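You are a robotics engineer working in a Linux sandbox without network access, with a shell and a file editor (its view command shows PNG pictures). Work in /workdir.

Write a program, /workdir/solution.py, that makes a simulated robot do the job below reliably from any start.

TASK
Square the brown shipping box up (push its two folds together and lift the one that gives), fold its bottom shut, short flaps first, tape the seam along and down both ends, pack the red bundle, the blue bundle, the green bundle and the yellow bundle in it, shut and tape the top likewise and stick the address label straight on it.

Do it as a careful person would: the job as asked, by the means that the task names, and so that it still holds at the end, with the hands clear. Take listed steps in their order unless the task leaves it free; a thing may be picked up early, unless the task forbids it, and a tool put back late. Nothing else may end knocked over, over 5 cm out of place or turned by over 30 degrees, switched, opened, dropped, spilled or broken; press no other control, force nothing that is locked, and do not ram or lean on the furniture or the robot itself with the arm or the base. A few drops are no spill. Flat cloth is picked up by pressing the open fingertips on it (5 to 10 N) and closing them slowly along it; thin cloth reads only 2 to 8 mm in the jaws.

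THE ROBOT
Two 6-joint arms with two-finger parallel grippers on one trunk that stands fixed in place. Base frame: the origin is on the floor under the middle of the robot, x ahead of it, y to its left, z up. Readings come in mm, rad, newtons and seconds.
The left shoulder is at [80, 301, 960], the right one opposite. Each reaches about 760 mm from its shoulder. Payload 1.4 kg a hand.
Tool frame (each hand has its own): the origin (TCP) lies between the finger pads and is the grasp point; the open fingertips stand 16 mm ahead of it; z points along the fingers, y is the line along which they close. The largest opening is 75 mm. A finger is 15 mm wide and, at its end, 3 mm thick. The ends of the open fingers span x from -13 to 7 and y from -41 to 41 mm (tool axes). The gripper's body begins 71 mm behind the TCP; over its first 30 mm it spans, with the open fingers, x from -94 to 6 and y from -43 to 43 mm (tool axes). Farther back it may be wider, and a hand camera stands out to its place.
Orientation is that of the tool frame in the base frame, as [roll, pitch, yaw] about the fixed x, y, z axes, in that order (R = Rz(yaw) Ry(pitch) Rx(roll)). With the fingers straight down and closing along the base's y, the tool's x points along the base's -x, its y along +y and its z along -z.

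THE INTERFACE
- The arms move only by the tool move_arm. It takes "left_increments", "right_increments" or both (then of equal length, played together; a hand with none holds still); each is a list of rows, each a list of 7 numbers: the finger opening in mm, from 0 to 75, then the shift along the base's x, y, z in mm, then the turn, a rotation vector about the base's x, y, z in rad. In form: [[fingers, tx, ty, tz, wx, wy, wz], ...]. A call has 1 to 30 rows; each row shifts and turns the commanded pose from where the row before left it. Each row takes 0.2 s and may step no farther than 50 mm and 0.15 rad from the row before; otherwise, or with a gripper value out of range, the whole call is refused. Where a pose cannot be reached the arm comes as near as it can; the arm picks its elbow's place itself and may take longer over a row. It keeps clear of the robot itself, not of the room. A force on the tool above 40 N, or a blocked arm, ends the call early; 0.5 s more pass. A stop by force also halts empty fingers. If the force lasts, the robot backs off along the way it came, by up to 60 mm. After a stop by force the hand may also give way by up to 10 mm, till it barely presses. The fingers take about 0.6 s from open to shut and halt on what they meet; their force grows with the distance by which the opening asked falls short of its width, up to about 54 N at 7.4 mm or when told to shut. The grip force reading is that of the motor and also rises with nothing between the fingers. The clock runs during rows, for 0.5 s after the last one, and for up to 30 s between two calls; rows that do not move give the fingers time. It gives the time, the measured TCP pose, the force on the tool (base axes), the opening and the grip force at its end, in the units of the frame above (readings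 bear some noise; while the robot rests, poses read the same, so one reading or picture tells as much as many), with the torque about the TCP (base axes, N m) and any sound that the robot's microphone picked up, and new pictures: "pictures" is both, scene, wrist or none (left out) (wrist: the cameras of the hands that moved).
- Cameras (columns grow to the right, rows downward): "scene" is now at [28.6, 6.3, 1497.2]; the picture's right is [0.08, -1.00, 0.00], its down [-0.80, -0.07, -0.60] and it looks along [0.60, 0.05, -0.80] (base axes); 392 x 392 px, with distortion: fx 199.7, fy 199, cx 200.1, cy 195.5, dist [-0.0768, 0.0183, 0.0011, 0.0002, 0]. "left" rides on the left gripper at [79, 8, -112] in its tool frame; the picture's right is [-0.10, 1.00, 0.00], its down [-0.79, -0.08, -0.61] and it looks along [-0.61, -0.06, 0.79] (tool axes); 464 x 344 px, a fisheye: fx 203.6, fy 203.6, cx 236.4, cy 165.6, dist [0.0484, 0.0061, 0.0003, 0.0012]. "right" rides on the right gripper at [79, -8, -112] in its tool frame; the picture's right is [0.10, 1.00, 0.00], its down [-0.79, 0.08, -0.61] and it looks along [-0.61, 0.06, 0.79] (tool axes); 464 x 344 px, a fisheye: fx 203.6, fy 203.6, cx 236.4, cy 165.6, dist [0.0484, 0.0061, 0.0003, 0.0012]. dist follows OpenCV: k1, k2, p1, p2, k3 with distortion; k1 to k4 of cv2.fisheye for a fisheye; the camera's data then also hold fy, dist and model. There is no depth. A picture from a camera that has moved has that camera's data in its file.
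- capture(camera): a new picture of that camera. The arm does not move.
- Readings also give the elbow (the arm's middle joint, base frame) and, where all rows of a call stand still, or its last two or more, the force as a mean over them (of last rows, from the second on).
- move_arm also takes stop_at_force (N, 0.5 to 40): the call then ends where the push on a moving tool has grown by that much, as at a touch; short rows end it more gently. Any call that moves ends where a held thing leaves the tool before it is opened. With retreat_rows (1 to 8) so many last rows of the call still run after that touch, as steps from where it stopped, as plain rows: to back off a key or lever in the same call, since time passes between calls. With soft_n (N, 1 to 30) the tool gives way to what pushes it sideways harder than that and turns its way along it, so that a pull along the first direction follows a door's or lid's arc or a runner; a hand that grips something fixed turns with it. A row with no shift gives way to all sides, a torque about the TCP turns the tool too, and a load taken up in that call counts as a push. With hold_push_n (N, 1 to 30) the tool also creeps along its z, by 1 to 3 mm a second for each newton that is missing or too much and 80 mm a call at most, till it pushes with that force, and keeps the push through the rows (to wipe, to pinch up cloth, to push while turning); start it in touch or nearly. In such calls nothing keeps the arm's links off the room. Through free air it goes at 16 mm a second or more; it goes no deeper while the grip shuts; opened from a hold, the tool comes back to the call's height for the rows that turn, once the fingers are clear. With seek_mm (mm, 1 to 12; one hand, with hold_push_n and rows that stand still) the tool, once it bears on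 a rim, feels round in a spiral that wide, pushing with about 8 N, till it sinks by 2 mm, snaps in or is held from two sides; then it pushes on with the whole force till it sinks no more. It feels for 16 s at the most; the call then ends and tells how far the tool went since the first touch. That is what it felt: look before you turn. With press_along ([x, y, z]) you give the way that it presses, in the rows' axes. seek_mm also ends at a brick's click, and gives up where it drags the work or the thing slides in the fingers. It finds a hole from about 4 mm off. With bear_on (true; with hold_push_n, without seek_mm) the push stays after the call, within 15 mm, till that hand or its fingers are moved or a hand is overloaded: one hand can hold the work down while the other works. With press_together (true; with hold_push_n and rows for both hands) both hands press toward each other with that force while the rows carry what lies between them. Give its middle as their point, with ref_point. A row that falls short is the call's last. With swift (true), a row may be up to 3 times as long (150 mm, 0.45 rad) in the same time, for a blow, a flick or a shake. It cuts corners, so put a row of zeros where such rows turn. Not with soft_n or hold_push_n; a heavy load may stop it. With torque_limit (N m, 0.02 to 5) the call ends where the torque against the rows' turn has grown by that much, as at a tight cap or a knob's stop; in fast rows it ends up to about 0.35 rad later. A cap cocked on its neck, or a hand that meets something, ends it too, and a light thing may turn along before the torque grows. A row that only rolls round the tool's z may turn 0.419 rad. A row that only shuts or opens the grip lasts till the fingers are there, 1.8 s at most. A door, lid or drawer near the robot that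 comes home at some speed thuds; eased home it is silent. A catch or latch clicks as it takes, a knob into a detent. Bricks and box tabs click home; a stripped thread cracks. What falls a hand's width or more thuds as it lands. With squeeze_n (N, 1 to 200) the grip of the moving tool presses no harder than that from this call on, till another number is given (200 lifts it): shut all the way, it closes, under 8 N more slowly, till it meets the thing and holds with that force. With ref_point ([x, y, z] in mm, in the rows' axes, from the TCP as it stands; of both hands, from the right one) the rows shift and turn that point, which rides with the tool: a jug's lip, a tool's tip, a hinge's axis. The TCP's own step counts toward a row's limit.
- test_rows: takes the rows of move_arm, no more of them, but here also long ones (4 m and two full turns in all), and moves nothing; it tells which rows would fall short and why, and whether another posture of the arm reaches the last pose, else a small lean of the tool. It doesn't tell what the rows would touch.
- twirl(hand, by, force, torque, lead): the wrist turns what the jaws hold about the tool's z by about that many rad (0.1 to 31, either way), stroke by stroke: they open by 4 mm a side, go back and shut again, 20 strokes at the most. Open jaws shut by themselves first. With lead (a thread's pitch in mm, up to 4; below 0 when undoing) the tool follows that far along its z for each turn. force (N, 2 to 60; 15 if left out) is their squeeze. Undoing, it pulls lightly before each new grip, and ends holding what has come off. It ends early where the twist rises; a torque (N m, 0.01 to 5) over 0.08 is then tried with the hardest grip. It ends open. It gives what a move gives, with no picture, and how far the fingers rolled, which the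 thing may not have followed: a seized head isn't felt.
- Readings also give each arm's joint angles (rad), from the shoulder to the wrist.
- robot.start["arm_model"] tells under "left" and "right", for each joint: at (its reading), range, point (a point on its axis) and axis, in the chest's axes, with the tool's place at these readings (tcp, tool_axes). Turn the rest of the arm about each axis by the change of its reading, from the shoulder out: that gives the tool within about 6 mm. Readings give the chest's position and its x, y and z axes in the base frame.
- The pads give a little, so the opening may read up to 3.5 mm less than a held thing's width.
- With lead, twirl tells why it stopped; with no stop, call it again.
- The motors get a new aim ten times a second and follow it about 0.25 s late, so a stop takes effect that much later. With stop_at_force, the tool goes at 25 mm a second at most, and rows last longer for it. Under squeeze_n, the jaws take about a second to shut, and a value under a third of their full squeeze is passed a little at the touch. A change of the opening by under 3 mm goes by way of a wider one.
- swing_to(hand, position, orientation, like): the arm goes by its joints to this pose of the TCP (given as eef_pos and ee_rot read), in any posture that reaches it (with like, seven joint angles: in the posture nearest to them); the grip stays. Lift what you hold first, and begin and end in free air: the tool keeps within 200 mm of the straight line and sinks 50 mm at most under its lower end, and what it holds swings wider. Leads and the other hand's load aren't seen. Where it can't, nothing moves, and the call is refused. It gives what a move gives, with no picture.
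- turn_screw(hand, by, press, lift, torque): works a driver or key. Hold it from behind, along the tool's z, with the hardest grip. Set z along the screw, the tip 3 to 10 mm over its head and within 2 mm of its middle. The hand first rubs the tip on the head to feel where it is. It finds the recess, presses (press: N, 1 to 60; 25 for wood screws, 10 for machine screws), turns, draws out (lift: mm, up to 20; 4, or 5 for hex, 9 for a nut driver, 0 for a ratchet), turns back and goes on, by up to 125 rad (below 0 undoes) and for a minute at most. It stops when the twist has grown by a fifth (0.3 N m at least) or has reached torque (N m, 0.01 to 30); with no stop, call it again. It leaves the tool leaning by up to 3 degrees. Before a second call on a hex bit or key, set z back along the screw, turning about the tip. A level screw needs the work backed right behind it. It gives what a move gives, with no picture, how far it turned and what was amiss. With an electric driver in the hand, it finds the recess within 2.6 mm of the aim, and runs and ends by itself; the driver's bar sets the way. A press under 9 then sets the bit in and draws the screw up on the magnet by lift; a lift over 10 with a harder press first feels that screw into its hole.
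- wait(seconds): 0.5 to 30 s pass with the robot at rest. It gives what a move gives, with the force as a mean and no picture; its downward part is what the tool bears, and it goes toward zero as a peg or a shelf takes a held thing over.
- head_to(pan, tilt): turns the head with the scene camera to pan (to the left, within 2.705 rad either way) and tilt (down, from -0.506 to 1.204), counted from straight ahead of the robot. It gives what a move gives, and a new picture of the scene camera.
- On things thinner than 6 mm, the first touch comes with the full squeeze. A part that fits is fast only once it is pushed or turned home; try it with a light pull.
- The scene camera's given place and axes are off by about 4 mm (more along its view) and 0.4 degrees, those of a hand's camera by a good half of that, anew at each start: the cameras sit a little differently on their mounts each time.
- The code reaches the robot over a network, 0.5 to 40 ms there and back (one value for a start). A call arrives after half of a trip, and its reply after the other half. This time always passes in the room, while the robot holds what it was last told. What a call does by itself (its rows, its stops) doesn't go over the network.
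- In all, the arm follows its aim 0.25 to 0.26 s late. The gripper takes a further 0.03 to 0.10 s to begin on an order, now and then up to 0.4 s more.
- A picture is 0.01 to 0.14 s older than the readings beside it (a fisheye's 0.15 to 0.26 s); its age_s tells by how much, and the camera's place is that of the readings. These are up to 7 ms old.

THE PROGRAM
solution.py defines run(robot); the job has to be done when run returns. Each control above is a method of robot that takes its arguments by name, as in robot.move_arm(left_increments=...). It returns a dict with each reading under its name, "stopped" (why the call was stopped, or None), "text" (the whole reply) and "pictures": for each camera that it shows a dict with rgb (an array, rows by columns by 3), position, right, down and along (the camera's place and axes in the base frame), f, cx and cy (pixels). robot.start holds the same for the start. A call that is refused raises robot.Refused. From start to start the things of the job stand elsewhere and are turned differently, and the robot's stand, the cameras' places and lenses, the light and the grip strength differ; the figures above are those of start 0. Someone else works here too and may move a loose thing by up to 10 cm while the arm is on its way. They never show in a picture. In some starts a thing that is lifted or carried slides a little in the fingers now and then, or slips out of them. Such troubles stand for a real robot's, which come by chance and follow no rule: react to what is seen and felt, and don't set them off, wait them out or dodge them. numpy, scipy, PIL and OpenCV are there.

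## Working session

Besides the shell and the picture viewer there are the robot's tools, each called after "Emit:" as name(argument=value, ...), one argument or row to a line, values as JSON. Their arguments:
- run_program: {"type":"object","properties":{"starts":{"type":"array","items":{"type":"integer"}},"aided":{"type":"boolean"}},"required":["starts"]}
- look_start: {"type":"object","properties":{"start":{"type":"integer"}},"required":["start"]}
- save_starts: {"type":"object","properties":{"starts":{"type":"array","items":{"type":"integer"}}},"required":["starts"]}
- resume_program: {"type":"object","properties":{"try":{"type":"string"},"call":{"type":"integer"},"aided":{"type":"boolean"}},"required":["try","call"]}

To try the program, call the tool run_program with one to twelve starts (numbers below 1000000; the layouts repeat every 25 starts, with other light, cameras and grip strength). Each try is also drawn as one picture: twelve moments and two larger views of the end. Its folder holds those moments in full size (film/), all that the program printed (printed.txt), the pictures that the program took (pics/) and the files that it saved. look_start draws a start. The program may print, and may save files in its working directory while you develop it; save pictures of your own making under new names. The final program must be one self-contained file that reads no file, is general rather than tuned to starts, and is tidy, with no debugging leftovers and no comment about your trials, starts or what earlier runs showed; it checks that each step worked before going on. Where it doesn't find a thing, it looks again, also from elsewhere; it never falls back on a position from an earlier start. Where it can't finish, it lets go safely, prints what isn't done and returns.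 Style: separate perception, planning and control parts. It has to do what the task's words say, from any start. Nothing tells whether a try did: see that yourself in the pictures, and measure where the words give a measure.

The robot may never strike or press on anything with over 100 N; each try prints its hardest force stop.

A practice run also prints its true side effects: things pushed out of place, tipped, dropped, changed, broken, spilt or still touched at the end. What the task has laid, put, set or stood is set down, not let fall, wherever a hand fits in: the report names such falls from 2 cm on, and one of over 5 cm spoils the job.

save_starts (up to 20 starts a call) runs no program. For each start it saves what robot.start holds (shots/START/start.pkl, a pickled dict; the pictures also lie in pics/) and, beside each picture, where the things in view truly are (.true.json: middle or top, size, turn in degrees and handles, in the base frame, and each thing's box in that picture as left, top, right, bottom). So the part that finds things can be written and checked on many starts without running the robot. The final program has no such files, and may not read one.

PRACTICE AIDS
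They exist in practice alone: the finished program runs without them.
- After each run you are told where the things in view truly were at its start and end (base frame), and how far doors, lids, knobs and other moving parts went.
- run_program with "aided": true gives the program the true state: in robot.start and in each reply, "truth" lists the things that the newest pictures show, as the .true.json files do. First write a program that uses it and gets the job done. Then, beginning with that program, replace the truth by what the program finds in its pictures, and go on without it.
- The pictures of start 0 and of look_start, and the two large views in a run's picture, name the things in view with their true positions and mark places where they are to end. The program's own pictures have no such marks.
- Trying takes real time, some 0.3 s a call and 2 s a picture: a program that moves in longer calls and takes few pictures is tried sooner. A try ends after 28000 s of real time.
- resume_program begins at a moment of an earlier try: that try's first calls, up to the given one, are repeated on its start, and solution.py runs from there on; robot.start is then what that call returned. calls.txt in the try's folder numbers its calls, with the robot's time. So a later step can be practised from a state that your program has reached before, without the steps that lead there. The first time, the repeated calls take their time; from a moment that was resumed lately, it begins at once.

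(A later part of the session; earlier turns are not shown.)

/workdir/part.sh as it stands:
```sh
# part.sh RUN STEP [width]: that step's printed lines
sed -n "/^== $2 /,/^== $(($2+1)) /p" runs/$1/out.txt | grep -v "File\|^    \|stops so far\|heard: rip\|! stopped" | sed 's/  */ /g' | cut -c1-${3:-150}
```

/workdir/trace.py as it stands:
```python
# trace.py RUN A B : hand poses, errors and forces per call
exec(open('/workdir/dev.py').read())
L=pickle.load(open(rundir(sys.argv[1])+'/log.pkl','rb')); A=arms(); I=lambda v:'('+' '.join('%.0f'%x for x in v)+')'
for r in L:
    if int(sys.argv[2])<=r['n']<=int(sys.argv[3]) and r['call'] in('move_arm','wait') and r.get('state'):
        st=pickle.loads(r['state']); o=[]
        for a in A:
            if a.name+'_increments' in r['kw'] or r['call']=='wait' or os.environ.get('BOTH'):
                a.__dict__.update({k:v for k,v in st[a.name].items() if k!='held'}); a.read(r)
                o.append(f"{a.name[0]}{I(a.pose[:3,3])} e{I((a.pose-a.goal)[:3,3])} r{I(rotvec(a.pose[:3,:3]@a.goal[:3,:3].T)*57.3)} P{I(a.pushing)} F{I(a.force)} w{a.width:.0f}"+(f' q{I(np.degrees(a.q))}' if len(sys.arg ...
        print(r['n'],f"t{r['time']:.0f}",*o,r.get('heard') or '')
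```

Emit:
run_program(
  starts=[140,141,142,143,144,145,146,147,148,149,150,152],
  aided=true,
)

```text
start 140: the program ran to its end; ended at 1037 s after 648 calls; force stops 0; side effects: none; picture: runs/080_start140/film.png
truly, at the start (base frame, mm): red bundle middle [313.0, 309.0, 757.0], turned -164.0 degrees; brown shipping box inside top [392.0, 70.0, 828.0], turned -94.0 degrees; blue bundle middle [415.0, 498.0, 757.0], turned 19.0 degrees; green bundle middle [531.0, 251.0, 757.0], turned -19.0 degrees; yellow bundle middle [509.0, 371.0, 757.0], turned 156.0 degrees; address label middle [456.0, -493.0, 815.0], turned -126.0 degrees; brown shipping box back bottom flap middle [332.0, -96.0, 752.0], turned to 0.0 degrees (shut 90.0, open 0.0); brown shipping box front bottom flap middle [343.0, 73.0, 742.0], turned to 0.0 degrees (shut 90.0, open 0.0); brown shipping box left bottom flap middle [349.0, 108.0, 749.0], turned to 0.0 degrees (shut 90.0, open 0.0); brown shipping box back wall middle [425.0, -102.0, 752.0], turned to 178.0 degrees (shut 90.0, open 0.0); brown shipping box left wall middle [439.0, 102.0, 749.0], turned to 2.0 degrees (shut 90.0, open 0.0); brown shipping box back top flap middle [519.0, -109.0, 752.0], turned to 0.0 degrees (shut 90.0, open 0.0); brown shipping box front top flap middle [530.0, 61.0, 742.0], turned to 0.0 degrees (shut 90.0, open 0.0); brown shipping box left top flap middle [528.0, 96.0, 749.0], turned to 0.0 degrees (shut 90.0, open 0.0); blue tape gun middle [451.0, -312.0, 769.0], turned -4.0 degrees
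truly, at the end (base frame, mm): brown shipping box middle [446.0, 5.0, 792.0], turned 180.0 degrees; red bundle middle [480.0, 137.0, 764.0], turned -179.0 degrees; brown shipping box inside top [446.0, 92.0, 748.0], turned 180.0 degrees; blue bundle middle [488.0, 63.0, 764.0], turned 1.0 degrees; green bundle middle [492.0, 136.0, 798.0], turned 2.0 degrees; yellow bundle middle [495.0, 63.0, 798.0], turned -178.0 degrees; address label middle [442.0, 49.0, 845.0], turned -89.0 degrees; label feeder middle [477.0, -508.0, 777.0], turned -126.0 degrees; blue tape gun middle [455.0, -313.0, 769.0], turned -4.0 degrees
truly, parts that move: brown shipping box back bottom flap turns from 90 (shut) to 0 (open) degrees: 0 at the start, 0 to 90.3 on the way, 90 at the end; brown shipping box front bottom flap turns from 90 (shut) to 0 (open) degrees: 0 at the start, -2.3 to 90.3 on the way, 90 at the end; brown shipping box left bottom flap turns from 90 (shut) to 0 (open) degrees: 0 at the start, 0 to 155.5 on the way, 89.7 at the end; brown shipping box back wall turns from 90 (shut) to 0 (open) degrees: 178 at the start, 45 to 178 on the way, 92.2 at the end; brown shipping box left wall turns from 90 (shut) to 0 (open) degrees: 2 at the start, 2 to 135 on the way, 87.8 at the end; brown shipping box back top flap turns from 90 (shut) to 0 (open) degrees: 0 at the start, -10.5 to 90.3 on the way, 90 at the end; brown shipping box front top flap turns from 90 (shut) to 0 (open) degrees: 0 at the start, -1.1 to 90.3 on the way, 89.8 at the end; brown shipping box left top flap turns from 90 (shut) to 0 (open) degrees: 0 at the start, 0 to 105.2 on the way, 89.7 at the end

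start 141: the program ran to its end; ended at 1047 s after 651 calls; force stops 0; side effects: none; picture: runs/080_start141/film.png
truly, at the start (base frame, mm): red bundle middle [417.0, 372.0, 757.0], turned -3.0 degrees; brown shipping box inside top [429.0, 197.0, 828.0], turned -95.0 degrees; blue bundle middle [436.0, 491.0, 757.0], turned 28.0 degrees; green bundle middle [666.0, 172.0, 757.0], turned -71.0 degrees; yellow bundle middle [681.0, 365.0, 757.0], turned -81.0 degrees; address label middle [446.0, -404.0, 815.0], turned -73.0 degrees; brown shipping box left bottom flap middle [387.0, 236.0, 749.0], turned to 0.0 degrees (shut 90.0, open 0.0); brown shipping box front bottom flap middle [380.0, 201.0, 742.0], turned to 0.0 degrees (shut 90.0, open 0.0); label feeder middle [471.0, -396.0, 777.0], turned -73.0 degrees; brown shipping box left wall middle [476.0, 228.0, 749.0], turned to 2.0 degrees (shut 90.0, open 0.0); brown shipping box left top flap middle [566.0, 219.0, 749.0], turned to 0.0 degrees (shut 90.0, open 0.0); brown shipping box back bottom flap middle [364.0, 32.0, 752.0], turned to 0.0 degrees (shut 90.0, open 0.0); blue tape gun middle [501.0, -199.0, 769.0], turned -9.0 degrees; brown shipping box back wall middle [458.0, 23.0, 752.0], turned to 178.0 degrees (shut 90.0, open 0.0); brown shipping box right bottom flap middle [365.0, -3.0, 745.0], turned to -0.0 degrees (shut 90.0, open 0.0); brown shipping box right wall middle [454.0, -12.0, 745.0], turned to 2.0 degrees (shut 90.0, open 0.0)
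truly, at the end (base frame, mm): brown shipping box middle [453.0, 5.0, 792.0], turned 180.0 degrees; red bundle middle [496.0, 137.0, 764.0], turned 3.0 degrees; brown shipping box inside top [453.0, 92.0, 748.0], turned 180.0 degrees; blue bundle middle [493.0, 61.0, 764.0], turned 0.0 degrees; green bundle middle [500.0, 138.0, 798.0], turned 0.0 degrees; yellow bundle middle [503.0, 64.0, 798.0], turned 0.0 degrees; address label middle [452.0, 49.0, 845.0], turned -90.0 degrees; label feeder middle [471.0, -396.0, 777.0], turned -73.0 degrees
truly, parts that move: brown shipping box left bottom flap turns from 90 (shut) to 0 (open) degrees: 0 at the start, 0 to 151.7 on the way, 89.7 at the end; brown shipping box front bottom flap turns from 90 (shut) to 0 (open) degrees: 0 at the start, -2.8 to 90.3 on the way, 90 at the end; brown shipping box left wall turns from 90 (shut) to 0 (open) degrees: 2 at the start, 2 to 135 on the way, 87.8 at the end; brown shipping box left top flap turns from 90 (shut) to 0 (open) degrees: 0 at the start, 0 to 105.2 on the way, 89.7 at the end; brown shipping box back bottom flap turns from 90 (shut) to 0 (open) degrees: 0 at the start, 0 to 90.3 on the way, 90 at the end; brown shipping box back wall turns from 90 (shut) to 0 (open) degrees: 178 at the start, 45 to 178 on the way, 92.2 at the end; brown shipping box right bottom flap turns from 90 (shut) to 0 (open) degrees: -0 at the start, -0 to 152.7 on the way, 89.7 at the end; brown shipping box right wall turns from 90 (shut) to 0 (open) degrees: 2 at the start, 2 to 135 on the way, 87.8 at the end

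start 142: the program ran to its end; ended at 1037 s after 647 calls; force stops 0; side effects: none; picture: runs/080_start142/film.png
truly, at the start (base frame, mm): red bundle middle [360.0, 444.0, 757.0], turned -62.0 degrees; brown shipping box inside top [415.0, 210.0, 828.0], turned -90.0 degrees; blue bundle middle [444.0, 586.0, 757.0], turned -2.0 degrees; green bundle middle [588.0, 402.0, 757.0], turned -172.0 degrees; yellow bundle middle [619.0, 515.0, 757.0], turned -2.0 degrees; address label middle [435.0, -320.0, 815.0], turned -90.0 degrees; brown shipping box back bottom flap middle [366.0, 40.0, 752.0], turned to 0.0 degrees (shut 90.0, open 0.0); brown shipping box front bottom flap middle [366.0, 210.0, 742.0], turned to 0.0 degrees (shut 90.0, open 0.0); brown shipping box back wall middle [460.0, 40.0, 752.0], turned to 178.0 degrees (shut 90.0, open 0.0); brown shipping box left bottom flap middle [370.0, 245.0, 749.0], turned to 0.0 degrees (shut 90.0, open 0.0); brown shipping box left wall middle [460.0, 245.0, 749.0], turned to 2.0 degrees (shut 90.0, open 0.0); brown shipping box back top flap middle [554.0, 40.0, 752.0], turned to 0.0 degrees (shut 90.0, open 0.0); blue tape gun middle [474.0, -176.0, 769.0], turned 2.0 degrees; brown shipping box left top flap middle [550.0, 245.0, 749.0], turned to 0.0 degrees (shut 90.0, open 0.0)
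truly, at the end (base frame, mm): brown shipping box middle [446.0, 9.0, 792.0], turned 180.0 degrees; red bundle middle [480.0, 139.0, 764.0], turned 180.0 degrees; brown shipping box inside top [447.0, 96.0, 748.0], turned 180.0 degrees; blue bundle middle [490.0, 69.0, 764.0], turned 0.0 degrees; green bundle middle [494.0, 140.0, 798.0], turned -179.0 degrees; yellow bundle middle [496.0, 66.0, 798.0], turned 0.0 degrees; address label middle [444.0, 51.0, 845.0], turned -91.0 degrees; label feeder middle [461.0, -320.0, 777.0], turned -90.0 degrees
truly, parts that move: brown shipping box back bottom flap turns from 90 (shut) to 0 (open) degrees: 0 at the start, 0 to 90.3 on the way, 90 at the end; brown shipping box front bottom flap turns from 90 (shut) to 0 (open) degrees: 0 at the start, -1.9 to 90.3 on the way, 90 at the end; brown shipping box back wall turns from 90 (shut) to 0 (open) degrees: 178 at the start, 45 to 178 on the way, 92.2 at the end; brown shipping box left bottom flap turns from 90 (shut) to 0 (open) degrees: 0 at the start, 0 to 152.9 on the way, 89.7 at the end; brown shipping box left wall turns from 90 (shut) to 0 (open) degrees: 2 at the start, 2 to 135 on the way, 87.8 at the end; brown shipping box back top flap turns from 90 (shut) to 0 (open) degrees: 0 at the start, -9.5 to 90.3 on the way, 90 at the end; brown shipping box left top flap turns from 90 (shut) to 0 (open) degrees: 0 at the start, -1.3 to 105.2 on the way, 89.7 at the end; brown shipping box front top flap turns from 90 (shut) to 0 (open) degrees: 0 at the start, -1.4 to 90.3 on the way, 89.9 at the end

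start 143: the program ran to its end; ended at 1110 s after 691 calls; force stops 0; side effects: none; picture: runs/080_start143/film.png
truly, at the start (base frame, mm): brown shipping box middle [446.0, 111.0, 742.0], turned -89.0 degrees; red bundle middle [339.0, 324.0, 757.0], turned -179.0 degrees; brown shipping box inside top [402.0, 110.0, 828.0], turned -89.0 degrees; blue bundle middle [341.0, 440.0, 757.0], turned 157.0 degrees; green bundle middle [543.0, 494.0, 757.0], turned -18.0 degrees; yellow bundle middle [563.0, 364.0, 757.0], turned 54.0 degrees; address label middle [449.0, -427.0, 815.0], turned -127.0 degrees; brown shipping box back bottom flap middle [355.0, -61.0, 752.0], turned to 0.0 degrees (shut 90.0, open 0.0); brown shipping box front bottom flap middle [352.0, 109.0, 742.0], turned to 0.0 degrees (shut 90.0, open 0.0); brown shipping box left bottom flap middle [356.0, 144.0, 749.0], turned to 0.0 degrees (shut 90.0, open 0.0); brown shipping box back wall middle [449.0, -59.0, 752.0], turned to 178.0 degrees (shut 90.0, open 0.0); brown shipping box left wall middle [446.0, 146.0, 749.0], turned to 2.0 degrees (shut 90.0, open 0.0); brown shipping box left top flap middle [536.0, 147.0, 749.0], turned to 0.0 degrees (shut 90.0, open 0.0); brown shipping box back top flap middle [543.0, -57.0, 752.0], turned to 0.0 degrees (shut 90.0, open 0.0); blue tape gun middle [422.0, -245.0, 769.0], turned 1.0 degrees; brown shipping box front top flap middle [540.0, 112.0, 742.0], turned to 0.0 degrees (shut 90.0, open 0.0)
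truly, at the end (base frame, mm): brown shipping box middle [442.0, 1.0, 792.0], turned 179.0 degrees; red bundle middle [481.0, 131.0, 764.0], turned -179.0 degrees; brown shipping box inside top [444.0, 88.0, 748.0], turned 179.0 degrees; blue bundle middle [480.0, 58.0, 764.0], turned -178.0 degrees; green bundle middle [491.0, 131.0, 798.0], turned 0.0 degrees; yellow bundle middle [493.0, 59.0, 798.0], turned 0.0 degrees; address label middle [441.0, 48.0, 845.0], turned -90.0 degrees; label feeder middle [470.0, -442.0, 777.0], turned -127.0 degrees
truly, parts that move: brown shipping box back bottom flap turns from 90 (shut) to 0 (open) degrees: 0 at the start, -0.1 to 90.3 on the way, 90 at the end; brown shipping box front bottom flap turns from 90 (shut) to 0 (open) degrees: 0 at the start, 0 to 90.3 on the way, 90 at the end; brown shipping box left bottom flap turns from 90 (shut) to 0 (open) degrees: 0 at the start, 0 to 149.8 on the way, 89.7 at the end; brown shipping box back wall turns from 90 (shut) to 0 (open) degrees: 178 at the start, 45 to 178 on the way, 92.2 at the end; brown shipping box left wall turns from 90 (shut) to 0 (open) degrees: 2 at the start, 2 to 135 on the way, 87.8 at the end; brown shipping box left top flap turns from 90 (shut) to 0 (open) degrees: 0 at the start, 0 to 105.2 on the way, 89.7 at the end; brown shipping box back top flap turns from 90 (shut) to 0 (open) degrees: 0 at the start, -9.7 to 90.3 on the way, 90 at the end; brown shipping box front top flap turns from 90 (shut) to 0 (open) degrees: 0 at the start, -0.4 to 90.3 on the way, 89.8 at the end

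start 144: the program ran to its end; ended at 1042 s after 657 calls; force stops 0; side effects: none; picture: runs/080_start144/film.png
truly, at the start (base frame, mm): brown shipping box middle [446.0, 40.0, 742.0], turned -77.0 degrees; red bundle middle [484.0, 256.0, 757.0], turned 108.0 degrees; brown shipping box inside top [403.0, 30.0, 828.0], turned -77.0 degrees; blue bundle middle [409.0, 463.0, 757.0], turned 8.0 degrees; green bundle middle [659.0, 259.0, 757.0], turned -145.0 degrees; yellow bundle middle [672.0, 436.0, 757.0], turned 142.0 degrees; address label middle [567.0, -515.0, 815.0], turned -77.0 degrees; brown shipping box right bottom flap middle [406.0, -180.0, 745.0], turned to -0.0 degrees (shut 90.0, open 0.0); brown shipping box back bottom flap middle [394.0, -147.0, 752.0], turned to 0.0 degrees (shut 90.0, open 0.0); label feeder middle [593.0, -509.0, 777.0], turned -77.0 degrees; blue tape gun middle [572.0, -313.0, 769.0], turned 16.0 degrees; brown shipping box back wall middle [485.0, -125.0, 752.0], turned to 178.0 degrees (shut 90.0, open 0.0)
truly, at the end (base frame, mm): brown shipping box middle [440.0, 3.0, 792.0], turned 180.0 degrees; red bundle middle [475.0, 133.0, 764.0], turned -178.0 degrees; brown shipping box inside top [440.0, 90.0, 748.0], turned 180.0 degrees; blue bundle middle [483.0, 62.0, 764.0], turned 0.0 degrees; green bundle middle [488.0, 132.0, 798.0], turned -179.0 degrees; yellow bundle middle [490.0, 61.0, 798.0], turned -180.0 degrees; address label middle [444.0, 47.0, 845.0], turned -92.0 degrees
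truly, parts that move: brown shipping box right bottom flap turns from 90 (shut) to 0 (open) degrees: -0 at the start, -0 to 151.4 on the way, 89.7 at the end; brown shipping box back bottom flap turns from 90 (shut) to 0 (open) degrees: 0 at the start, -0.8 to 90.3 on the way, 90 at the end; brown shipping box back wall turns from 90 (shut) to 0 (open) degrees: 178 at the start, 45 to 178 on the way, 92.2 at the end; brown shipping box left bottom flap turns from 90 (shut) to 0 (open) degrees: 0 at the start, 0 to 152.1 on the way, 89.7 at the end; brown shipping box front bottom flap turns from 90 (shut) to 0 (open) degrees: 0 at the start, -5.6 to 90.3 on the way, 90 at the end; brown shipping box left wall turns from 90 (shut) to 0 (open) degrees: 2 at the start, 2 to 135 on the way, 87.8 at the end; brown shipping box left top flap turns from 90 (shut) to 0 (open) degrees: 0 at the start, -3.3 to 105.2 on the way, 89.7 at the end; brown shipping box back top flap turns from 90 (shut) to 0 (open) degrees: 0 at the start, -10.5 to 90.3 on the way, 90 at the end

start 145: the program ran to its end; ended at 1038 s after 647 calls; force stops 0; side effects: none; picture: runs/080_start145/film.png
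truly, at the start (base frame, mm): red bundle middle [354.0, 405.0, 757.0], turned 144.0 degrees; brown shipping box inside top [420.0, 156.0, 828.0], turned -55.0 degrees; blue bundle middle [371.0, 553.0, 757.0], turned -167.0 degrees; green bundle middle [622.0, 369.0, 757.0], turned -175.0 degrees; yellow bundle middle [695.0, 477.0, 757.0], turned 38.0 degrees; address label middle [353.0, -395.0, 815.0], turned -117.0 degrees; brown shipping box front bottom flap middle [380.0, 128.0, 742.0], turned to 0.0 degrees (shut 90.0, open 0.0); brown shipping box left bottom flap middle [363.0, 159.0, 749.0], turned to 0.0 degrees (shut 90.0, open 0.0); brown shipping box back bottom flap middle [476.0, -11.0, 752.0], turned to 0.0 degrees (shut 90.0, open 0.0); brown shipping box left wall middle [437.0, 211.0, 749.0], turned to 2.0 degrees (shut 90.0, open 0.0); blue tape gun middle [435.0, -201.0, 769.0], turned 4.0 degrees; brown shipping box back wall middle [553.0, 42.0, 752.0], turned to 178.0 degrees (shut 90.0, open 0.0); brown shipping box left top flap middle [511.0, 262.0, 749.0], turned to 0.0 degrees (shut 90.0, open 0.0); brown shipping box front top flap middle [534.0, 235.0, 742.0], turned to 0.0 degrees (shut 90.0, open 0.0); brown shipping box back top flap middle [631.0, 95.0, 752.0], turned to 0.0 degrees (shut 90.0, open 0.0)
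truly, at the end (base frame, mm): brown shipping box middle [442.0, 7.0, 792.0], turned 180.0 degrees; address label middle [438.0, 55.0, 846.0], turned -91.0 degrees; label feeder middle [376.0, -406.0, 777.0], turned -116.0 degrees
truly, parts that move: brown shipping box front bottom flap turns from 90 (shut) to 0 (open) degrees: 0 at the start, -1.5 to 90.3 on the way, 90 at the end; brown shipping box left bottom flap turns from 90 (shut) to 0 (open) degrees: 0 at the start, 0 to 154.6 on the way, 89.7 at the end; brown shipping box back bottom flap turns from 90 (shut) to 0 (open) degrees: 0 at the start, -0.7 to 90.3 on the way, 90 at the end; brown shipping box left wall turns from 90 (shut) to 0 (open) degrees: 2 at the start, 2 to 135 on the way, 87.8 at the end; brown shipping box back wall turns from 90 (shut) to 0 (open) degrees: 178 at the start, 45 to 178 on the way, 92.2 at the end; brown shipping box left top flap turns from 90 (shut) to 0 (open) degrees: 0 at the start, -0.3 to 105.2 on the way, 89.7 at the end; brown shipping box front top flap turns from 90 (shut) to 0 (open) degrees: 0 at the start, -0.6 to 90.3 on the way, 89.9 at the end; brown shipping box back top flap turns from 90 (shut) to 0 (open) degrees: 0 at the start, -10.4 to 90.3 on the way, 90 at the end

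start 146: the program ran to its end; ended at 1217 s after 781 calls; force stops 1, the hardest at 40 N; side effects: none; picture: runs/080_start146/film.png
truly, at the start (base frame, mm): red bundle middle [742.0, 162.0, 757.0], turned -110.0 degrees; brown shipping box inside top [478.0, 141.0, 828.0], turned -78.0 degrees; blue bundle middle [468.0, 405.0, 757.0], turned -7.0 degrees; green bundle middle [641.0, 351.0, 757.0], turned 9.0 degrees; yellow bundle middle [727.0, 434.0, 757.0], turned -7.0 degrees; address label middle [557.0, -405.0, 815.0], turned -119.0 degrees; brown shipping box back bottom flap middle [467.0, -36.0, 752.0], turned to 0.0 degrees (shut 90.0, open 0.0); brown shipping box front bottom flap middle [430.0, 130.0, 742.0], turned to 0.0 degrees (shut 90.0, open 0.0); brown shipping box left bottom flap middle [427.0, 166.0, 749.0], turned to 0.0 degrees (shut 90.0, open 0.0); brown shipping box back wall middle [559.0, -15.0, 752.0], turned to 178.0 degrees (shut 90.0, open 0.0); brown shipping box left wall middle [514.0, 185.0, 749.0], turned to 2.0 degrees (shut 90.0, open 0.0); brown shipping box back top flap middle [650.0, 5.0, 752.0], turned to 0.0 degrees (shut 90.0, open 0.0); brown shipping box left top flap middle [602.0, 204.0, 749.0], turned to 0.0 degrees (shut 90.0, open 0.0)
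truly, at the end (base frame, mm): brown shipping box middle [479.0, 7.0, 792.0], turned 180.0 degrees; red bundle middle [519.0, 141.0, 764.0], turned -178.0 degrees; brown shipping box inside top [480.0, 94.0, 748.0], turned 180.0 degrees; blue bundle middle [518.0, 68.0, 764.0], turned -1.0 degrees; green bundle middle [526.0, 142.0, 798.0], turned 1.0 degrees; yellow bundle middle [528.0, 65.0, 798.0], turned 0.0 degrees; address label middle [484.0, 53.0, 845.0], turned -89.0 degrees
truly, parts that move: brown shipping box back bottom flap turns from 90 (shut) to 0 (open) degrees: 0 at the start, -0.3 to 90.3 on the way, 90 at the end; brown shipping box front bottom flap turns from 90 (shut) to 0 (open) degrees: 0 at the start, -1.1 to 90.3 on the way, 90 at the end; brown shipping box left bottom flap turns from 90 (shut) to 0 (open) degrees: 0 at the start, 0 to 150.2 on the way, 89.7 at the end; brown shipping box back wall turns from 90 (shut) to 0 (open) degrees: 178 at the start, 45 to 178 on the way, 92.2 at the end; brown shipping box left wall turns from 90 (shut) to 0 (open) degrees: 2 at the start, 2 to 135 on the way, 87.8 at the end; brown shipping box back top flap turns from 90 (shut) to 0 (open) degrees: 0 at the start, -10 to 90.3 on the way, 90 at the end; brown shipping box left top flap turns from 90 (shut) to 0 (open) degrees: 0 at the start, 0 to 105.2 on the way, 89.7 at the end; brown shipping box right bottom flap turns from 90 (shut) to 0 (open) degrees: -0 at the start, -0 to 155.7 on the way, 89.7 at the end

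start 147: the program ran to its end; ended at 1067 s after 674 calls; force stops 0; side effects: none; picture: runs/080_start147/film.png
truly, at the start (base frame, mm): brown shipping box middle [481.0, 88.0, 742.0], turned -72.0 degrees; red bundle middle [422.0, 293.0, 757.0], turned -11.0 degrees; brown shipping box inside top [438.0, 74.0, 828.0], turned -72.0 degrees; blue bundle middle [478.0, 444.0, 757.0], turned 98.0 degrees; green bundle middle [600.0, 335.0, 757.0], turned 176.0 degrees; yellow bundle middle [657.0, 499.0, 757.0], turned -44.0 degrees; address label middle [595.0, -440.0, 815.0], turned -118.0 degrees; brown shipping box front bottom flap middle [391.0, 58.0, 742.0], turned to 0.0 degrees (shut 90.0, open 0.0); brown shipping box left bottom flap middle [384.0, 93.0, 749.0], turned to 0.0 degrees (shut 90.0, open 0.0); brown shipping box back bottom flap middle [445.0, -103.0, 752.0], turned to 0.0 degrees (shut 90.0, open 0.0); brown shipping box left wall middle [470.0, 121.0, 749.0], turned to 2.0 degrees (shut 90.0, open 0.0); brown shipping box back wall middle [534.0, -74.0, 752.0], turned to 178.0 degrees (shut 90.0, open 0.0); brown shipping box left top flap middle [555.0, 149.0, 749.0], turned to 0.0 degrees (shut 90.0, open 0.0); brown shipping box front top flap middle [570.0, 117.0, 742.0], turned to 0.0 degrees (shut 90.0, open 0.0); brown shipping box back top flap middle [623.0, -44.0, 752.0], turned to 0.0 degrees (shut 90.0, open 0.0)
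truly, at the end (base frame, mm): brown shipping box middle [436.0, 10.0, 792.0], turned 179.0 degrees; red bundle middle [482.0, 140.0, 764.0], turned 2.0 degrees; brown shipping box inside top [437.0, 96.0, 748.0], turned 179.0 degrees; blue bundle middle [476.0, 71.0, 764.0], turned -176.0 degrees; green bundle middle [484.0, 141.0, 798.0], turned -177.0 degrees; yellow bundle middle [487.0, 70.0, 798.0], turned 1.0 degrees; address label middle [437.0, 54.0, 845.0], turned -91.0 degrees
truly, parts that move: brown shipping box front bottom flap turns from 90 (shut) to 0 (open) degrees: 0 at the start, -1.7 to 90.3 on the way, 90 at the end; brown shipping box left bottom flap turns from 90 (shut) to 0 (open) degrees: 0 at the start, 0 to 154.6 on the way, 89.7 at the end; brown shipping box back bottom flap turns from 90 (shut) to 0 (open) degrees: 0 at the start, 0 to 90.3 on the way, 90 at the end; brown shipping box left wall turns from 90 (shut) to 0 (open) degrees: 2 at the start, 2 to 135 on the way, 87.8 at the end; brown shipping box back wall turns from 90 (shut) to 0 (open) degrees: 178 at the start, 45 to 178 on the way, 92.2 at the end; brown shipping box left top flap turns from 90 (shut) to 0 (open) degrees: 0 at the start, -3 to 105.2 on the way, 89.7 at the end; brown shipping box front top flap turns from 90 (shut) to 0 (open) degrees: 0 at the start, -0.5 to 90.3 on the way, 89.8 at the end; brown shipping box back top flap turns from 90 (shut) to 0 (open) degrees: 0 at the start, -10 to 90.3 on the way, 90 at the end

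start 148: the program ran to its end; ended at 1055 s after 661 calls; force stops 0; side effects: none; picture: runs/080_start148/film.png
truly, at the start (base frame, mm): red bundle middle [525.0, 355.0, 757.0], turned -162.0 degrees; brown shipping box inside top [471.0, 134.0, 828.0], turned -110.0 degrees; blue bundle middle [449.0, 493.0, 757.0], turned -107.0 degrees; green bundle middle [689.0, 375.0, 757.0], turned -88.0 degrees; yellow bundle middle [648.0, 539.0, 757.0], turned 105.0 degrees; address label middle [549.0, -399.0, 815.0], turned -82.0 degrees; brown shipping box back bottom flap middle [368.0, -9.0, 752.0], turned to 0.0 degrees (shut 90.0, open 0.0); brown shipping box back wall middle [456.0, -41.0, 752.0], turned to 178.0 degrees (shut 90.0, open 0.0); brown shipping box left bottom flap middle [440.0, 182.0, 749.0], turned to 0.0 degrees (shut 90.0, open 0.0); brown shipping box front bottom flap middle [425.0, 151.0, 742.0], turned to 0.0 degrees (shut 90.0, open 0.0); brown shipping box back top flap middle [545.0, -72.0, 752.0], turned to 0.0 degrees (shut 90.0, open 0.0); brown shipping box left wall middle [525.0, 152.0, 749.0], turned to 2.0 degrees (shut 90.0, open 0.0); brown shipping box left top flap middle [610.0, 122.0, 749.0], turned to 0.0 degrees (shut 90.0, open 0.0)
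truly, at the end (base frame, mm): brown shipping box middle [438.0, 6.0, 792.0], turned 180.0 degrees; red bundle middle [479.0, 141.0, 764.0], turned -177.0 degrees; brown shipping box inside top [439.0, 92.0, 748.0], turned 180.0 degrees; blue bundle middle [474.0, 65.0, 764.0], turned -180.0 degrees; green bundle middle [485.0, 140.0, 798.0], turned -177.0 degrees; yellow bundle middle [488.0, 65.0, 798.0], turned 1.0 degrees; address label middle [438.0, 47.0, 846.0], turned -90.0 degrees
truly, parts that move: brown shipping box back bottom flap turns from 90 (shut) to 0 (open) degrees: 0 at the start, -1.4 to 90.3 on the way, 90 at the end; brown shipping box back wall turns from 90 (shut) to 0 (open) degrees: 178 at the start, 45 to 178 on the way, 92.2 at the end; brown shipping box left bottom flap turns from 90 (shut) to 0 (open) degrees: 0 at the start, 0 to 154.4 on the way, 89.7 at the end; brown shipping box front bottom flap turns from 90 (shut) to 0 (open) degrees: 0 at the start, -3 to 90.3 on the way, 90 at the end; brown shipping box back top flap turns from 90 (shut) to 0 (open) degrees: 0 at the start, -10.4 to 90.3 on the way, 90 at the end; brown shipping box left wall turns from 90 (shut) to 0 (open) degrees: 2 at the start, 2 to 103.2 on the way, 87.8 at the end; brown shipping box left top flap turns from 90 (shut) to 0 (open) degrees: 0 at the start, 0 to 105.2 on the way, 89.7 at the end; brown shipping box front top flap turns from 90 (shut) to 0 (open) degrees: 0 at the start, -0.9 to 90.3 on the way, 89.8 at the end

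start 149: the program ran to its end; ended at 1153 s after 726 calls; force stops 0; side effects: none; picture: runs/080_start149/film.png
truly, at the start (base frame, mm): red bundle middle [502.0, 371.0, 757.0], turned -11.0 degrees; brown shipping box inside top [377.0, 128.0, 828.0], turned -85.0 degrees; blue bundle middle [350.0, 460.0, 757.0], turned -62.0 degrees; green bundle middle [602.0, 513.0, 757.0], turned 45.0 degrees; yellow bundle middle [657.0, 325.0, 757.0], turned 92.0 degrees; address label middle [341.0, -461.0, 815.0], turned -76.0 degrees; brown shipping box back bottom flap middle [342.0, -46.0, 752.0], turned to 0.0 degrees (shut 90.0, open 0.0); brown shipping box front bottom flap middle [328.0, 124.0, 742.0], turned to 0.0 degrees (shut 90.0, open 0.0); brown shipping box left bottom flap middle [329.0, 159.0, 749.0], turned to 0.0 degrees (shut 90.0, open 0.0); brown shipping box back wall middle [435.0, -38.0, 752.0], turned to 178.0 degrees (shut 90.0, open 0.0); brown shipping box left wall middle [419.0, 166.0, 749.0], turned to 2.0 degrees (shut 90.0, open 0.0); brown shipping box back top flap middle [529.0, -30.0, 752.0], turned to 0.0 degrees (shut 90.0, open 0.0); brown shipping box front top flap middle [515.0, 139.0, 742.0], turned to 0.0 degrees (shut 90.0, open 0.0); brown shipping box left top flap middle [508.0, 174.0, 749.0], turned to 0.0 degrees (shut 90.0, open 0.0)
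truly, at the end (base frame, mm): brown shipping box middle [441.0, 10.0, 792.0], turned 180.0 degrees; red bundle middle [484.0, 143.0, 764.0], turned 3.0 degrees; brown shipping box inside top [442.0, 97.0, 748.0], turned 180.0 degrees; blue bundle middle [476.0, 69.0, 764.0], turned -178.0 degrees; green bundle middle [489.0, 142.0, 798.0], turned 2.0 degrees; yellow bundle middle [491.0, 68.0, 798.0], turned 2.0 degrees; address label middle [437.0, 51.0, 845.0], turned -91.0 degrees; label feeder middle [366.0, -454.0, 777.0], turned -76.0 degrees
truly, parts that move: brown shipping box back bottom flap turns from 90 (shut) to 0 (open) degrees: 0 at the start, -1.4 to 90.3 on the way, 90 at the end; brown shipping box front bottom flap turns from 90 (shut) to 0 (open) degrees: 0 at the start, -3.7 to 90.3 on the way, 90 at the end; brown shipping box left bottom flap turns from 90 (shut) to 0 (open) degrees: 0 at the start, 0 to 151.4 on the way, 89.7 at the end; brown shipping box back wall turns from 90 (shut) to 0 (open) degrees: 178 at the start, 45 to 178 on the way, 92.2 at the end; brown shipping box left wall turns from 90 (shut) to 0 (open) degrees: 2 at the start, 2 to 135 on the way, 87.8 at the end; brown shipping box back top flap turns from 90 (shut) to 0 (open) degrees: 0 at the start, -10.3 to 90.3 on the way, 90 at the end; brown shipping box front top flap turns from 90 (shut) to 0 (open) degrees: 0 at the start, -1.6 to 90.3 on the way, 89.7 at the end; brown shipping box left top flap turns from 90 (shut) to 0 (open) degrees: 0 at the start, 0 to 105.2 on the way, 89.7 at the end

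start 150: the program ran to its end; ended at 1068 s after 662 calls; force stops 0; side effects: none; picture: runs/080_start150/film.png
truly, at the start (base frame, mm): red bundle middle [515.0, 282.0, 757.0], turned -23.0 degrees; brown shipping box inside top [465.0, 60.0, 828.0], turned -90.0 degrees; blue bundle middle [388.0, 471.0, 757.0], turned 88.0 degrees; green bundle middle [700.0, 240.0, 757.0], turned 84.0 degrees; yellow bundle middle [550.0, 419.0, 757.0], turned -30.0 degrees; address label middle [569.0, -488.0, 815.0], turned -80.0 degrees; brown shipping box back bottom flap middle [416.0, -110.0, 752.0], turned to 0.0 degrees (shut 90.0, open 0.0); brown shipping box front bottom flap middle [416.0, 60.0, 742.0], turned to 0.0 degrees (shut 90.0, open 0.0); brown shipping box left bottom flap middle [420.0, 95.0, 749.0], turned to 0.0 degrees (shut 90.0, open 0.0); brown shipping box back wall middle [510.0, -110.0, 752.0], turned to 178.0 degrees (shut 90.0, open 0.0); brown shipping box left wall middle [510.0, 95.0, 749.0], turned to 2.0 degrees (shut 90.0, open 0.0); brown shipping box back top flap middle [604.0, -110.0, 752.0], turned to 0.0 degrees (shut 90.0, open 0.0); brown shipping box left top flap middle [600.0, 95.0, 749.0], turned to 0.0 degrees (shut 90.0, open 0.0); blue tape gun middle [536.0, -290.0, 769.0], turned -5.0 degrees
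truly, at the end (base frame, mm): brown shipping box middle [433.0, 6.0, 792.0], turned 179.0 degrees; red bundle middle [473.0, 139.0, 764.0], turned 3.0 degrees; brown shipping box inside top [434.0, 92.0, 748.0], turned 179.0 degrees; blue bundle middle [474.0, 65.0, 764.0], turned 0.0 degrees; green bundle middle [478.0, 137.0, 798.0], turned 1.0 degrees; yellow bundle middle [482.0, 64.0, 798.0], turned -2.0 degrees; address label middle [433.0, 52.0, 845.0], turned -88.0 degrees
truly, parts that move: brown shipping box back bottom flap turns from 90 (shut) to 0 (open) degrees: 0 at the start, 0 to 90.3 on the way, 90 at the end; brown shipping box front bottom flap turns from 90 (shut) to 0 (open) degrees: 0 at the start, 0 to 90.3 on the way, 90 at the end; brown shipping box left bottom flap turns from 90 (shut) to 0 (open) degrees: 0 at the start, 0 to 154.5 on the way, 89.7 at the end; brown shipping box back wall turns from 90 (shut) to 0 (open) degrees: 178 at the start, 45 to 178 on the way, 92.2 at the end; brown shipping box left wall turns from 90 (shut) to 0 (open) degrees: 2 at the start, 2 to 135 on the way, 87.8 at the end; brown shipping box back top flap turns from 90 (shut) to 0 (open) degrees: 0 at the start, -10.6 to 90.3 on the way, 90 at the end; brown shipping box left top flap turns from 90 (shut) to 0 (open) degrees: 0 at the start, -2.1 to 105.2 on the way, 89.7 at the end; brown shipping box front top flap turns from 90 (shut) to 0 (open) degrees: 0 at the start, -0.6 to 90.3 on the way, 89.8 at the end

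start 152: the program ran to its end; ended at 1080 s after 671 calls; force stops 1, the hardest at 48 N; side effects: none; picture: runs/080_start152/film.png
truly, at the start (base frame, mm): brown shipping box middle [435.0, 88.0, 742.0], turned -97.0 degrees; red bundle middle [523.0, 386.0, 757.0], turned -17.0 degrees; brown shipping box inside top [391.0, 93.0, 828.0], turned -97.0 degrees; blue bundle middle [322.0, 364.0, 757.0], turned 124.0 degrees; green bundle middle [534.0, 267.0, 757.0], turned 179.0 degrees; yellow bundle middle [424.0, 489.0, 757.0], turned 170.0 degrees; address label middle [500.0, -427.0, 815.0], turned -103.0 degrees; brown shipping box back bottom flap middle [322.0, -70.0, 752.0], turned to 0.0 degrees (shut 90.0, open 0.0); brown shipping box front bottom flap middle [342.0, 98.0, 742.0], turned to 0.0 degrees (shut 90.0, open 0.0); brown shipping box back wall middle [416.0, -81.0, 752.0], turned to 178.0 degrees (shut 90.0, open 0.0); brown shipping box left bottom flap middle [350.0, 133.0, 749.0], turned to 0.0 degrees (shut 90.0, open 0.0); brown shipping box left wall middle [439.0, 123.0, 749.0], turned to 2.0 degrees (shut 90.0, open 0.0); brown shipping box back top flap middle [509.0, -92.0, 752.0], turned to 0.0 degrees (shut 90.0, open 0.0); brown shipping box front top flap middle [528.0, 77.0, 742.0], turned to 0.0 degrees (shut 90.0, open 0.0); brown shipping box left top flap middle [528.0, 112.0, 749.0], turned to 0.0 degrees (shut 90.0, open 0.0); blue tape gun middle [436.0, -279.0, 769.0], turned -1.0 degrees
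truly, at the end (base frame, mm): brown shipping box middle [436.0, 4.0, 792.0], turned 179.0 degrees; red bundle middle [474.0, 136.0, 764.0], turned 2.0 degrees; brown shipping box inside top [437.0, 91.0, 748.0], turned 179.0 degrees; blue bundle middle [474.0, 62.0, 764.0], turned -178.0 degrees; green bundle middle [483.0, 135.0, 798.0], turned -179.0 degrees; yellow bundle middle [487.0, 59.0, 798.0], turned -176.0 degrees; address label middle [440.0, 46.0, 846.0], turned -92.0 degrees; label feeder middle [525.0, -433.0, 777.0], turned -103.0 degrees
truly, parts that move: brown shipping box back bottom flap turns from 90 (shut) to 0 (open) degrees: 0 at the start, 0 to 90.3 on the way, 90 at the end; brown shipping box front bottom flap turns from 90 (shut) to 0 (open) degrees: 0 at the start, -1.9 to 90.3 on the way, 90 at the end; brown shipping box back wall turns from 90 (shut) to 0 (open) degrees: 178 at the start, 45 to 178 on the way, 92.2 at the end; brown shipping box left bottom flap turns from 90 (shut) to 0 (open) degrees: 0 at the start, 0 to 153.9 on the way, 89.7 at the end; brown shipping box left wall turns from 90 (shut) to 0 (open) degrees: 2 at the start, 2 to 135 on the way, 87.8 at the end; brown shipping box back top flap turns from 90 (shut) to 0 (open) degrees: 0 at the start, -10.2 to 90.3 on the way, 90 at the end; brown shipping box front top flap turns from 90 (shut) to 0 (open) degrees: 0 at the start, -0.9 to 90.3 on the way, 89.6 at the end; brown shipping box left top flap turns from 90 (shut) to 0 (open) degrees: 0 at the start, -2.5 to 105.2 on the way, 89.7 at the end
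```

```bash
cd /workdir && for d in runs/080_start*; do echo "## $d: $(grep -c 'Trying again' $d/out.txt) $(tail -1 $d/out.txt | cut -c1-100)"; grep "Trying again\|STOP\|Giving" $d/out.txt | cut -c1-170; done; cut -c1-160 tmp/f1.txt | grep -v " ok "; wc -l tmp/f1.txt
```

```text
## runs/080_start140: 0 END call 648 real 1540 cpu 92
## runs/080_start141: 0 END call 651 real 1591 cpu 83
## runs/080_start142: 0 END call 647 real 1606 cpu 83
## runs/080_start143: 1 END call 691 real 1649 cpu 92
  [462] STOP stopped in row 10 (left hand): the held thing left the tool; the commanded pose is now the measured one
Trying again: the robot stopped a move (stopped in row 10 (left hand): the held thing left the tool; the commanded pose is now the measured one).
## runs/080_start144: 0 END call 657 real 1561 cpu 88
## runs/080_start145: 0 END call 647 real 1506 cpu 79
## runs/080_start146: 3 END call 781 real 1691 cpu 104
  [201] STOP stopped in row 7 (right hand): the held thing left the tool; the commanded pose is now the measured one
Trying again: the robot stopped a move (stopped in row 7 (right hand): the held thing left the tool; the commanded pose is now the measured one).
Trying again: the fingers came down on top of the green bundle.
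  [712] STOP stopped in row 1 (right hand): the force on the tool passed its limit at 40 N (the readings are from after the stop); the commanded pose is now the measured 
Trying again: the robot stopped a move (stopped in row 1 (right hand): the force on the tool passed its limit at 40 N (the readings are from after the stop); the commande
## runs/080_start147: 0 END call 674 real 1623 cpu 83
## runs/080_start148: 0 END call 661 real 1573 cpu 87
## runs/080_start149: 1 END call 726 real 1641 cpu 90
Trying again: a long flap jams.
## runs/080_start150: 0 END call 662 real 1592 cpu 94
## runs/080_start152: 1 END call 671 real 1584 cpu 94
  [62] STOP stopped in row 1 (left hand): the force on the tool passed its limit at 48 N (the readings are from after the stop); the commanded pose is now the measured on
Trying again: the robot stopped a move (stopped in row 1 (left hand): the force on the tool passed its limit at 48 N (the readings are from after the stop); the commanded
25 tmp/f1.txt
```

```bash
cd /workdir && cp -r src bak/src_080; python3 trace.py 080_start146 706 715; sh part.sh 080_start146 12 | tail -12; python3 trace.py 080_start152 56 65; sh part.sh 080_start152 1
```

```text
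706 t1103 l(200 561 1003) e(-1 1 2) r(0 -0 -0) P(0 0 0) F(0 -1 -2) w66 r(472 -393 848) e(-1 -2 -1) r(0 1 -0) P(0 0 0) F(0 -1 2) w49 
708 t1104 r(472 -392 848) e(-2 -2 -1) r(0 0 0) P(0 0 0) F(0 -1 1) w49 
709 t1105 r(472 -390 847) e(-2 1 -2) r(0 0 0) P(0 0 0) F(1 -1 0) w49 
710 t1106 r(473 -389 848) e(-1 1 -1) r(0 -0 -0) P(0 0 0) F(1 -1 1) w49 
711 t1108 r(501 -391 829) e(1 0 1) r(-0 -0 -0) P(0 0 0) F(-4 0 2) w49 
712 t1109 r(508 -395 842) e(0 0 0) r(0 0 0) P(0 0 0) F(-8 1 5) w0 
713 t1110 l(201 562 1003) e(1 -0 -0) r(0 -0 -0) P(0 0 0) F(-0 0 0) w75 r(507 -393 840) e(-2 2 -3) r(0 1 0) P(0 0 0) F(1 -0 -1) w14 
714 t1111 l(201 562 1003) e(1 -0 -0) r(0 -0 -0) P(0 0 0) F(0 -0 -1) w75 r(507 -394 901) e(-1 0 -1) r(0 1 -0) P(0 0 0) F(-0 1 -2) w14 
[628] see1 box [463 22] -27 moved2 tilt90
[629] tape ........................
[630] see1 box [461 23] -27 moved2 tilt90
[635] see2 gun [ 305 -596] 22 moved4 err[-11 -4 1] 
[645] see1 box [461 23] -26 moved0 err[-9 -2 1] kb90 kt53 fb90 ft51 lb90 lt89 lw88 rt91 tilt90
[647] see1 box [461 24] -27 moved1 err[-9 -1 0] kb90 kt53 fb90 ft51 lt89 rb90 rt91 tilt90
[650] see1 box [462 24] -27 moved0 err[-8 -1 0] kb90 kt90 fb90 ft89 lt90 rb90 rt91 tilt90
 [673] ! heard: snap
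[685] see1 box [462 24] -26 moved0 tilt90
[686] tape ########################
[687] t=1070.7 12: box[433.0, -54.0, 792.0] yaw153.0 tilt90
== 13 sticking the label on [687] t=1071
56 t86 l(325 372 841) e(-0 1 1) r(-0 0 1) P(0 0 0) F(3 2 1) w72 
58 t87 l(327 372 841) e(1 2 1) r(-0 -0 0) P(0 0 0) F(3 1 0) w72 r(201 -560 1002) e(0 -0 3) r(-0 -0 -0) P(0 0 0) F(0 1 -2) w38 
60 t88 l(326 370 840) e(1 1 -0) r(-0 -0 -1) P(0 0 0) F(2 0 0) w72 
61 t90 l(324 362 789) e(-6 -1 23) r(0 2 1) P(0 0 0) F(-8 -3 29) w71 
62 t91 l(329 364 791) e(0 0 0) r(0 0 0) P(0 0 0) F(-1 -1 6) w74 
63 t92 l(330 366 791) e(1 2 0) r(0 -0 0) P(0 0 0) F(-6 -2 19) w75 r(200 -561 1003) e(-0 -1 -0) r(-0 -0 -0) P(0 0 0) F(0 0 -0) w52 
64 t94 l(338 366 839) e(9 2 -12) r(0 -1 -0) P(0 0 0) F(-1 1 -1) w75 r(201 -561 1003) e(0 -0 -0) r(-0 -0 0) P(0 0 0) F(0 -1 1) w52 
== 1 making room [30] t=44
[31] see1 box [429 4] -7 moved1 
[38] see2 gun [ 349 -296] -1 moved2 err[1 1 0] 
[54] see1 gun [ 356 -379] -89 moved5 err[3 4 0] 
[59] see2 blue [329 364] -57 moved1 err[ 7 0 -1] 
 [62] STOP stopped in row 1 (left hand): the force on the tool passed its limit at 48 N (the readings are from after the stop); the commanded pose is 
Trying again: the robot stopped a move (stopped in row 1 (left hand): the force on the tool passed its limit at 48 N (the readings are from after the 
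[68] see1 box [430 6] -7 moved2 tilt0
[69] see1 blue [392 363] -56 moved63 err[ 6 2 -1] 
[74] see2 blue [392 360] -56 moved2 err[ 6 -1 -1] 
[88] see1 blue [333 595] 20 moved4 err[6 4 3] 
[93] see2 green [541 271] -1 moved2 err[7 4 0] 
[107] see1 green [380 430] -6 moved4 err[6 3 1] 
[108] see1 box [428 3] -7 moved4 tilt0
[110] see1 box [430 4] -7 moved2 err[5 1 0] tilt0
[121] see1 box [439 -14] -1 moved6 err[ 5 0 -1] tilt0
== 2 squaring the box up [121] t=167
```

```bash
cd /workdir && sh part.sh 080_start148 2; sh part.sh 080_start148 3; grep -n "long flap jams" -B14 runs/080_start149/out.txt | grep -v "File\|-    " | cut -c1-160;  grep -n "came down" -B8 -A8 runs/080_start146/out.txt | grep -v "File\|-    " | cut -c1-160
```

```text
== 2 squaring the box up [90] t=125
[91] see1 box [450 -11] 1 moved1 err[2 1 0] tilt0
[93] see1 box [447 -11] 1 moved3 err[-1 1 0] tilt0
[103] shear 40 lw42 tilt0
[110] shear 89 lw89 tilt0
[111] t=166.5 2: kbf=0 ktf=0 kw=91 box[458.0, 88.0, 742.0] yaw-86.0 tilt0 fbf=0 lbf=0 ltf=1 lw=89 rbf=-0 rtf=-0 rw=89
== 3 standing the box bottom up [111] t=166
== 3 standing the box bottom up [111] t=166
[114] see1 box [464 90] 4 moved1 tilt0
[116] see1 box [464 90] 4 moved0 err[6 3 0] lw89 tilt0
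[127] t=194.8 3: kbf=0 kw=91 box[348.0, 10.0, 876.0] yaw-79.0 tilt90 fbf=0 lbf=0 ltf=1 lw=89 rbf=-0 rtf=-0 rw=89
== 4 folding the bottom shut [127] t=195
101-== 11 folding the top shut [475] t=722
102-[476] see1 box [443  84] -25 moved8 err[-2 -4  2] fb90 lb90 lw88 tilt90
103-[478] see1 box [443  85] -25 moved1 err[-2 -3  2] kb90 lw88 rb90 tilt90
104-[488] see1 box [443  87] -25 moved8 err[-2 -3  1] kb90 lw88 rb90 tilt90
105-[489] see1 box [443  87] -25 moved1 err[-2 -2  1] kb90 lw88 rb90 tilt90
106-[491] see1 box [444  88] -26 moved2 err[-1 -1  0] kb90 fb90 rb90 tilt90
107-[499] see1 box [459  -4] -76 moved2 err[-1 -2  2] kb90 fb90 rb90 tilt90
108-[501] see1 box [458  -6] -76 moved2 err[-2 -4  2] fb90 lb90 lw88 rb90 tilt90
109-[508] see1 box [460  -7] -77 moved2 err[ 0 -5  1] kb90 fb90 lb90 lt105 lw88 rt91 tilt90
110-[510] see1 box [460  -8] -77 moved1 err[ 0 -6  1] kb90 fb90 lb90 lt104 lw88 rt91 tilt90
111-[520] see1 box [435  21] -29 moved1 err[-3 -2 -1] kb90 kt32 fb90 lt82 lw88 rb90 rt90 tilt90
112-[521] see1 box [434  21] -28 moved1 err[-4 -2  0] kb90 kt32 fb90 lt82 lw88 rb90 rt90 tilt90
113-[523] see1 box [434  20] -28 moved2 err[-4 -3  0] kb90 kt32 fb90 lt82 lw88 rb90 rt90 tilt90
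114-[529] see1 box [436  13] -31 moved7 err[-5 -4 -2] kb90 kt42 fb90 lt84 lw88 rb90 rt90 tilt90
115:Trying again: a long flap jams.
107-== 8 packing the blue bundle [439] t=692
108-[441] see1 box [451  85] -24 moved6  tilt90
109-[446] see2 blue [482 450] 172 moved1 err[-8 -1  1] 
110-[457] see1 box [456  87] -26 moved6 err[-8  0  1] fb90 lb90 lw88 tilt90
111-[469] t=728.4 8: ktf=1 kw=92 box[428.0, 8.0, 792.0] yaw153.0 tilt90 fbf=90 ftf=0 lbf=90 ltf=0 lw=88 rtf=-0 rw=88
112-== 9 packing the green bundle [469] t=728
113-[471] see1 box [454  86] -24 moved3  tilt90
114-[476] see2 green [630 351] -171 moved2 err[-11   0   0] 
115:Trying again: the fingers came down on top of the green bundle.
116-[484] see1 box [454  86] -25 moved0  tilt90
117-[485] see1 green [601 312] -175 moved48 err[-10  -3   1] 
118-[489] see2 green [601 314] -175 moved2 err[-10  -1   1] 
119-[499] see1 box [457  87] -25 moved3 err[-7  0  2] kb90 lb90 lw88 tilt90
120-[509] t=780.1 9: kbf=90 ktf=1 kw=92 box[432.0, 7.0, 792.0] yaw153.0 tilt90 ftf=0 lbf=90 ltf=0 lw=88 rtf=-0 rw=88
121-== 10 packing the yellow bundle [509] t=780
122-[511] see1 box [458  84] -26 moved2  tilt90
123-[517] see2 yellow [707 431] 176 moved8 err[-20  -3   3] 
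```

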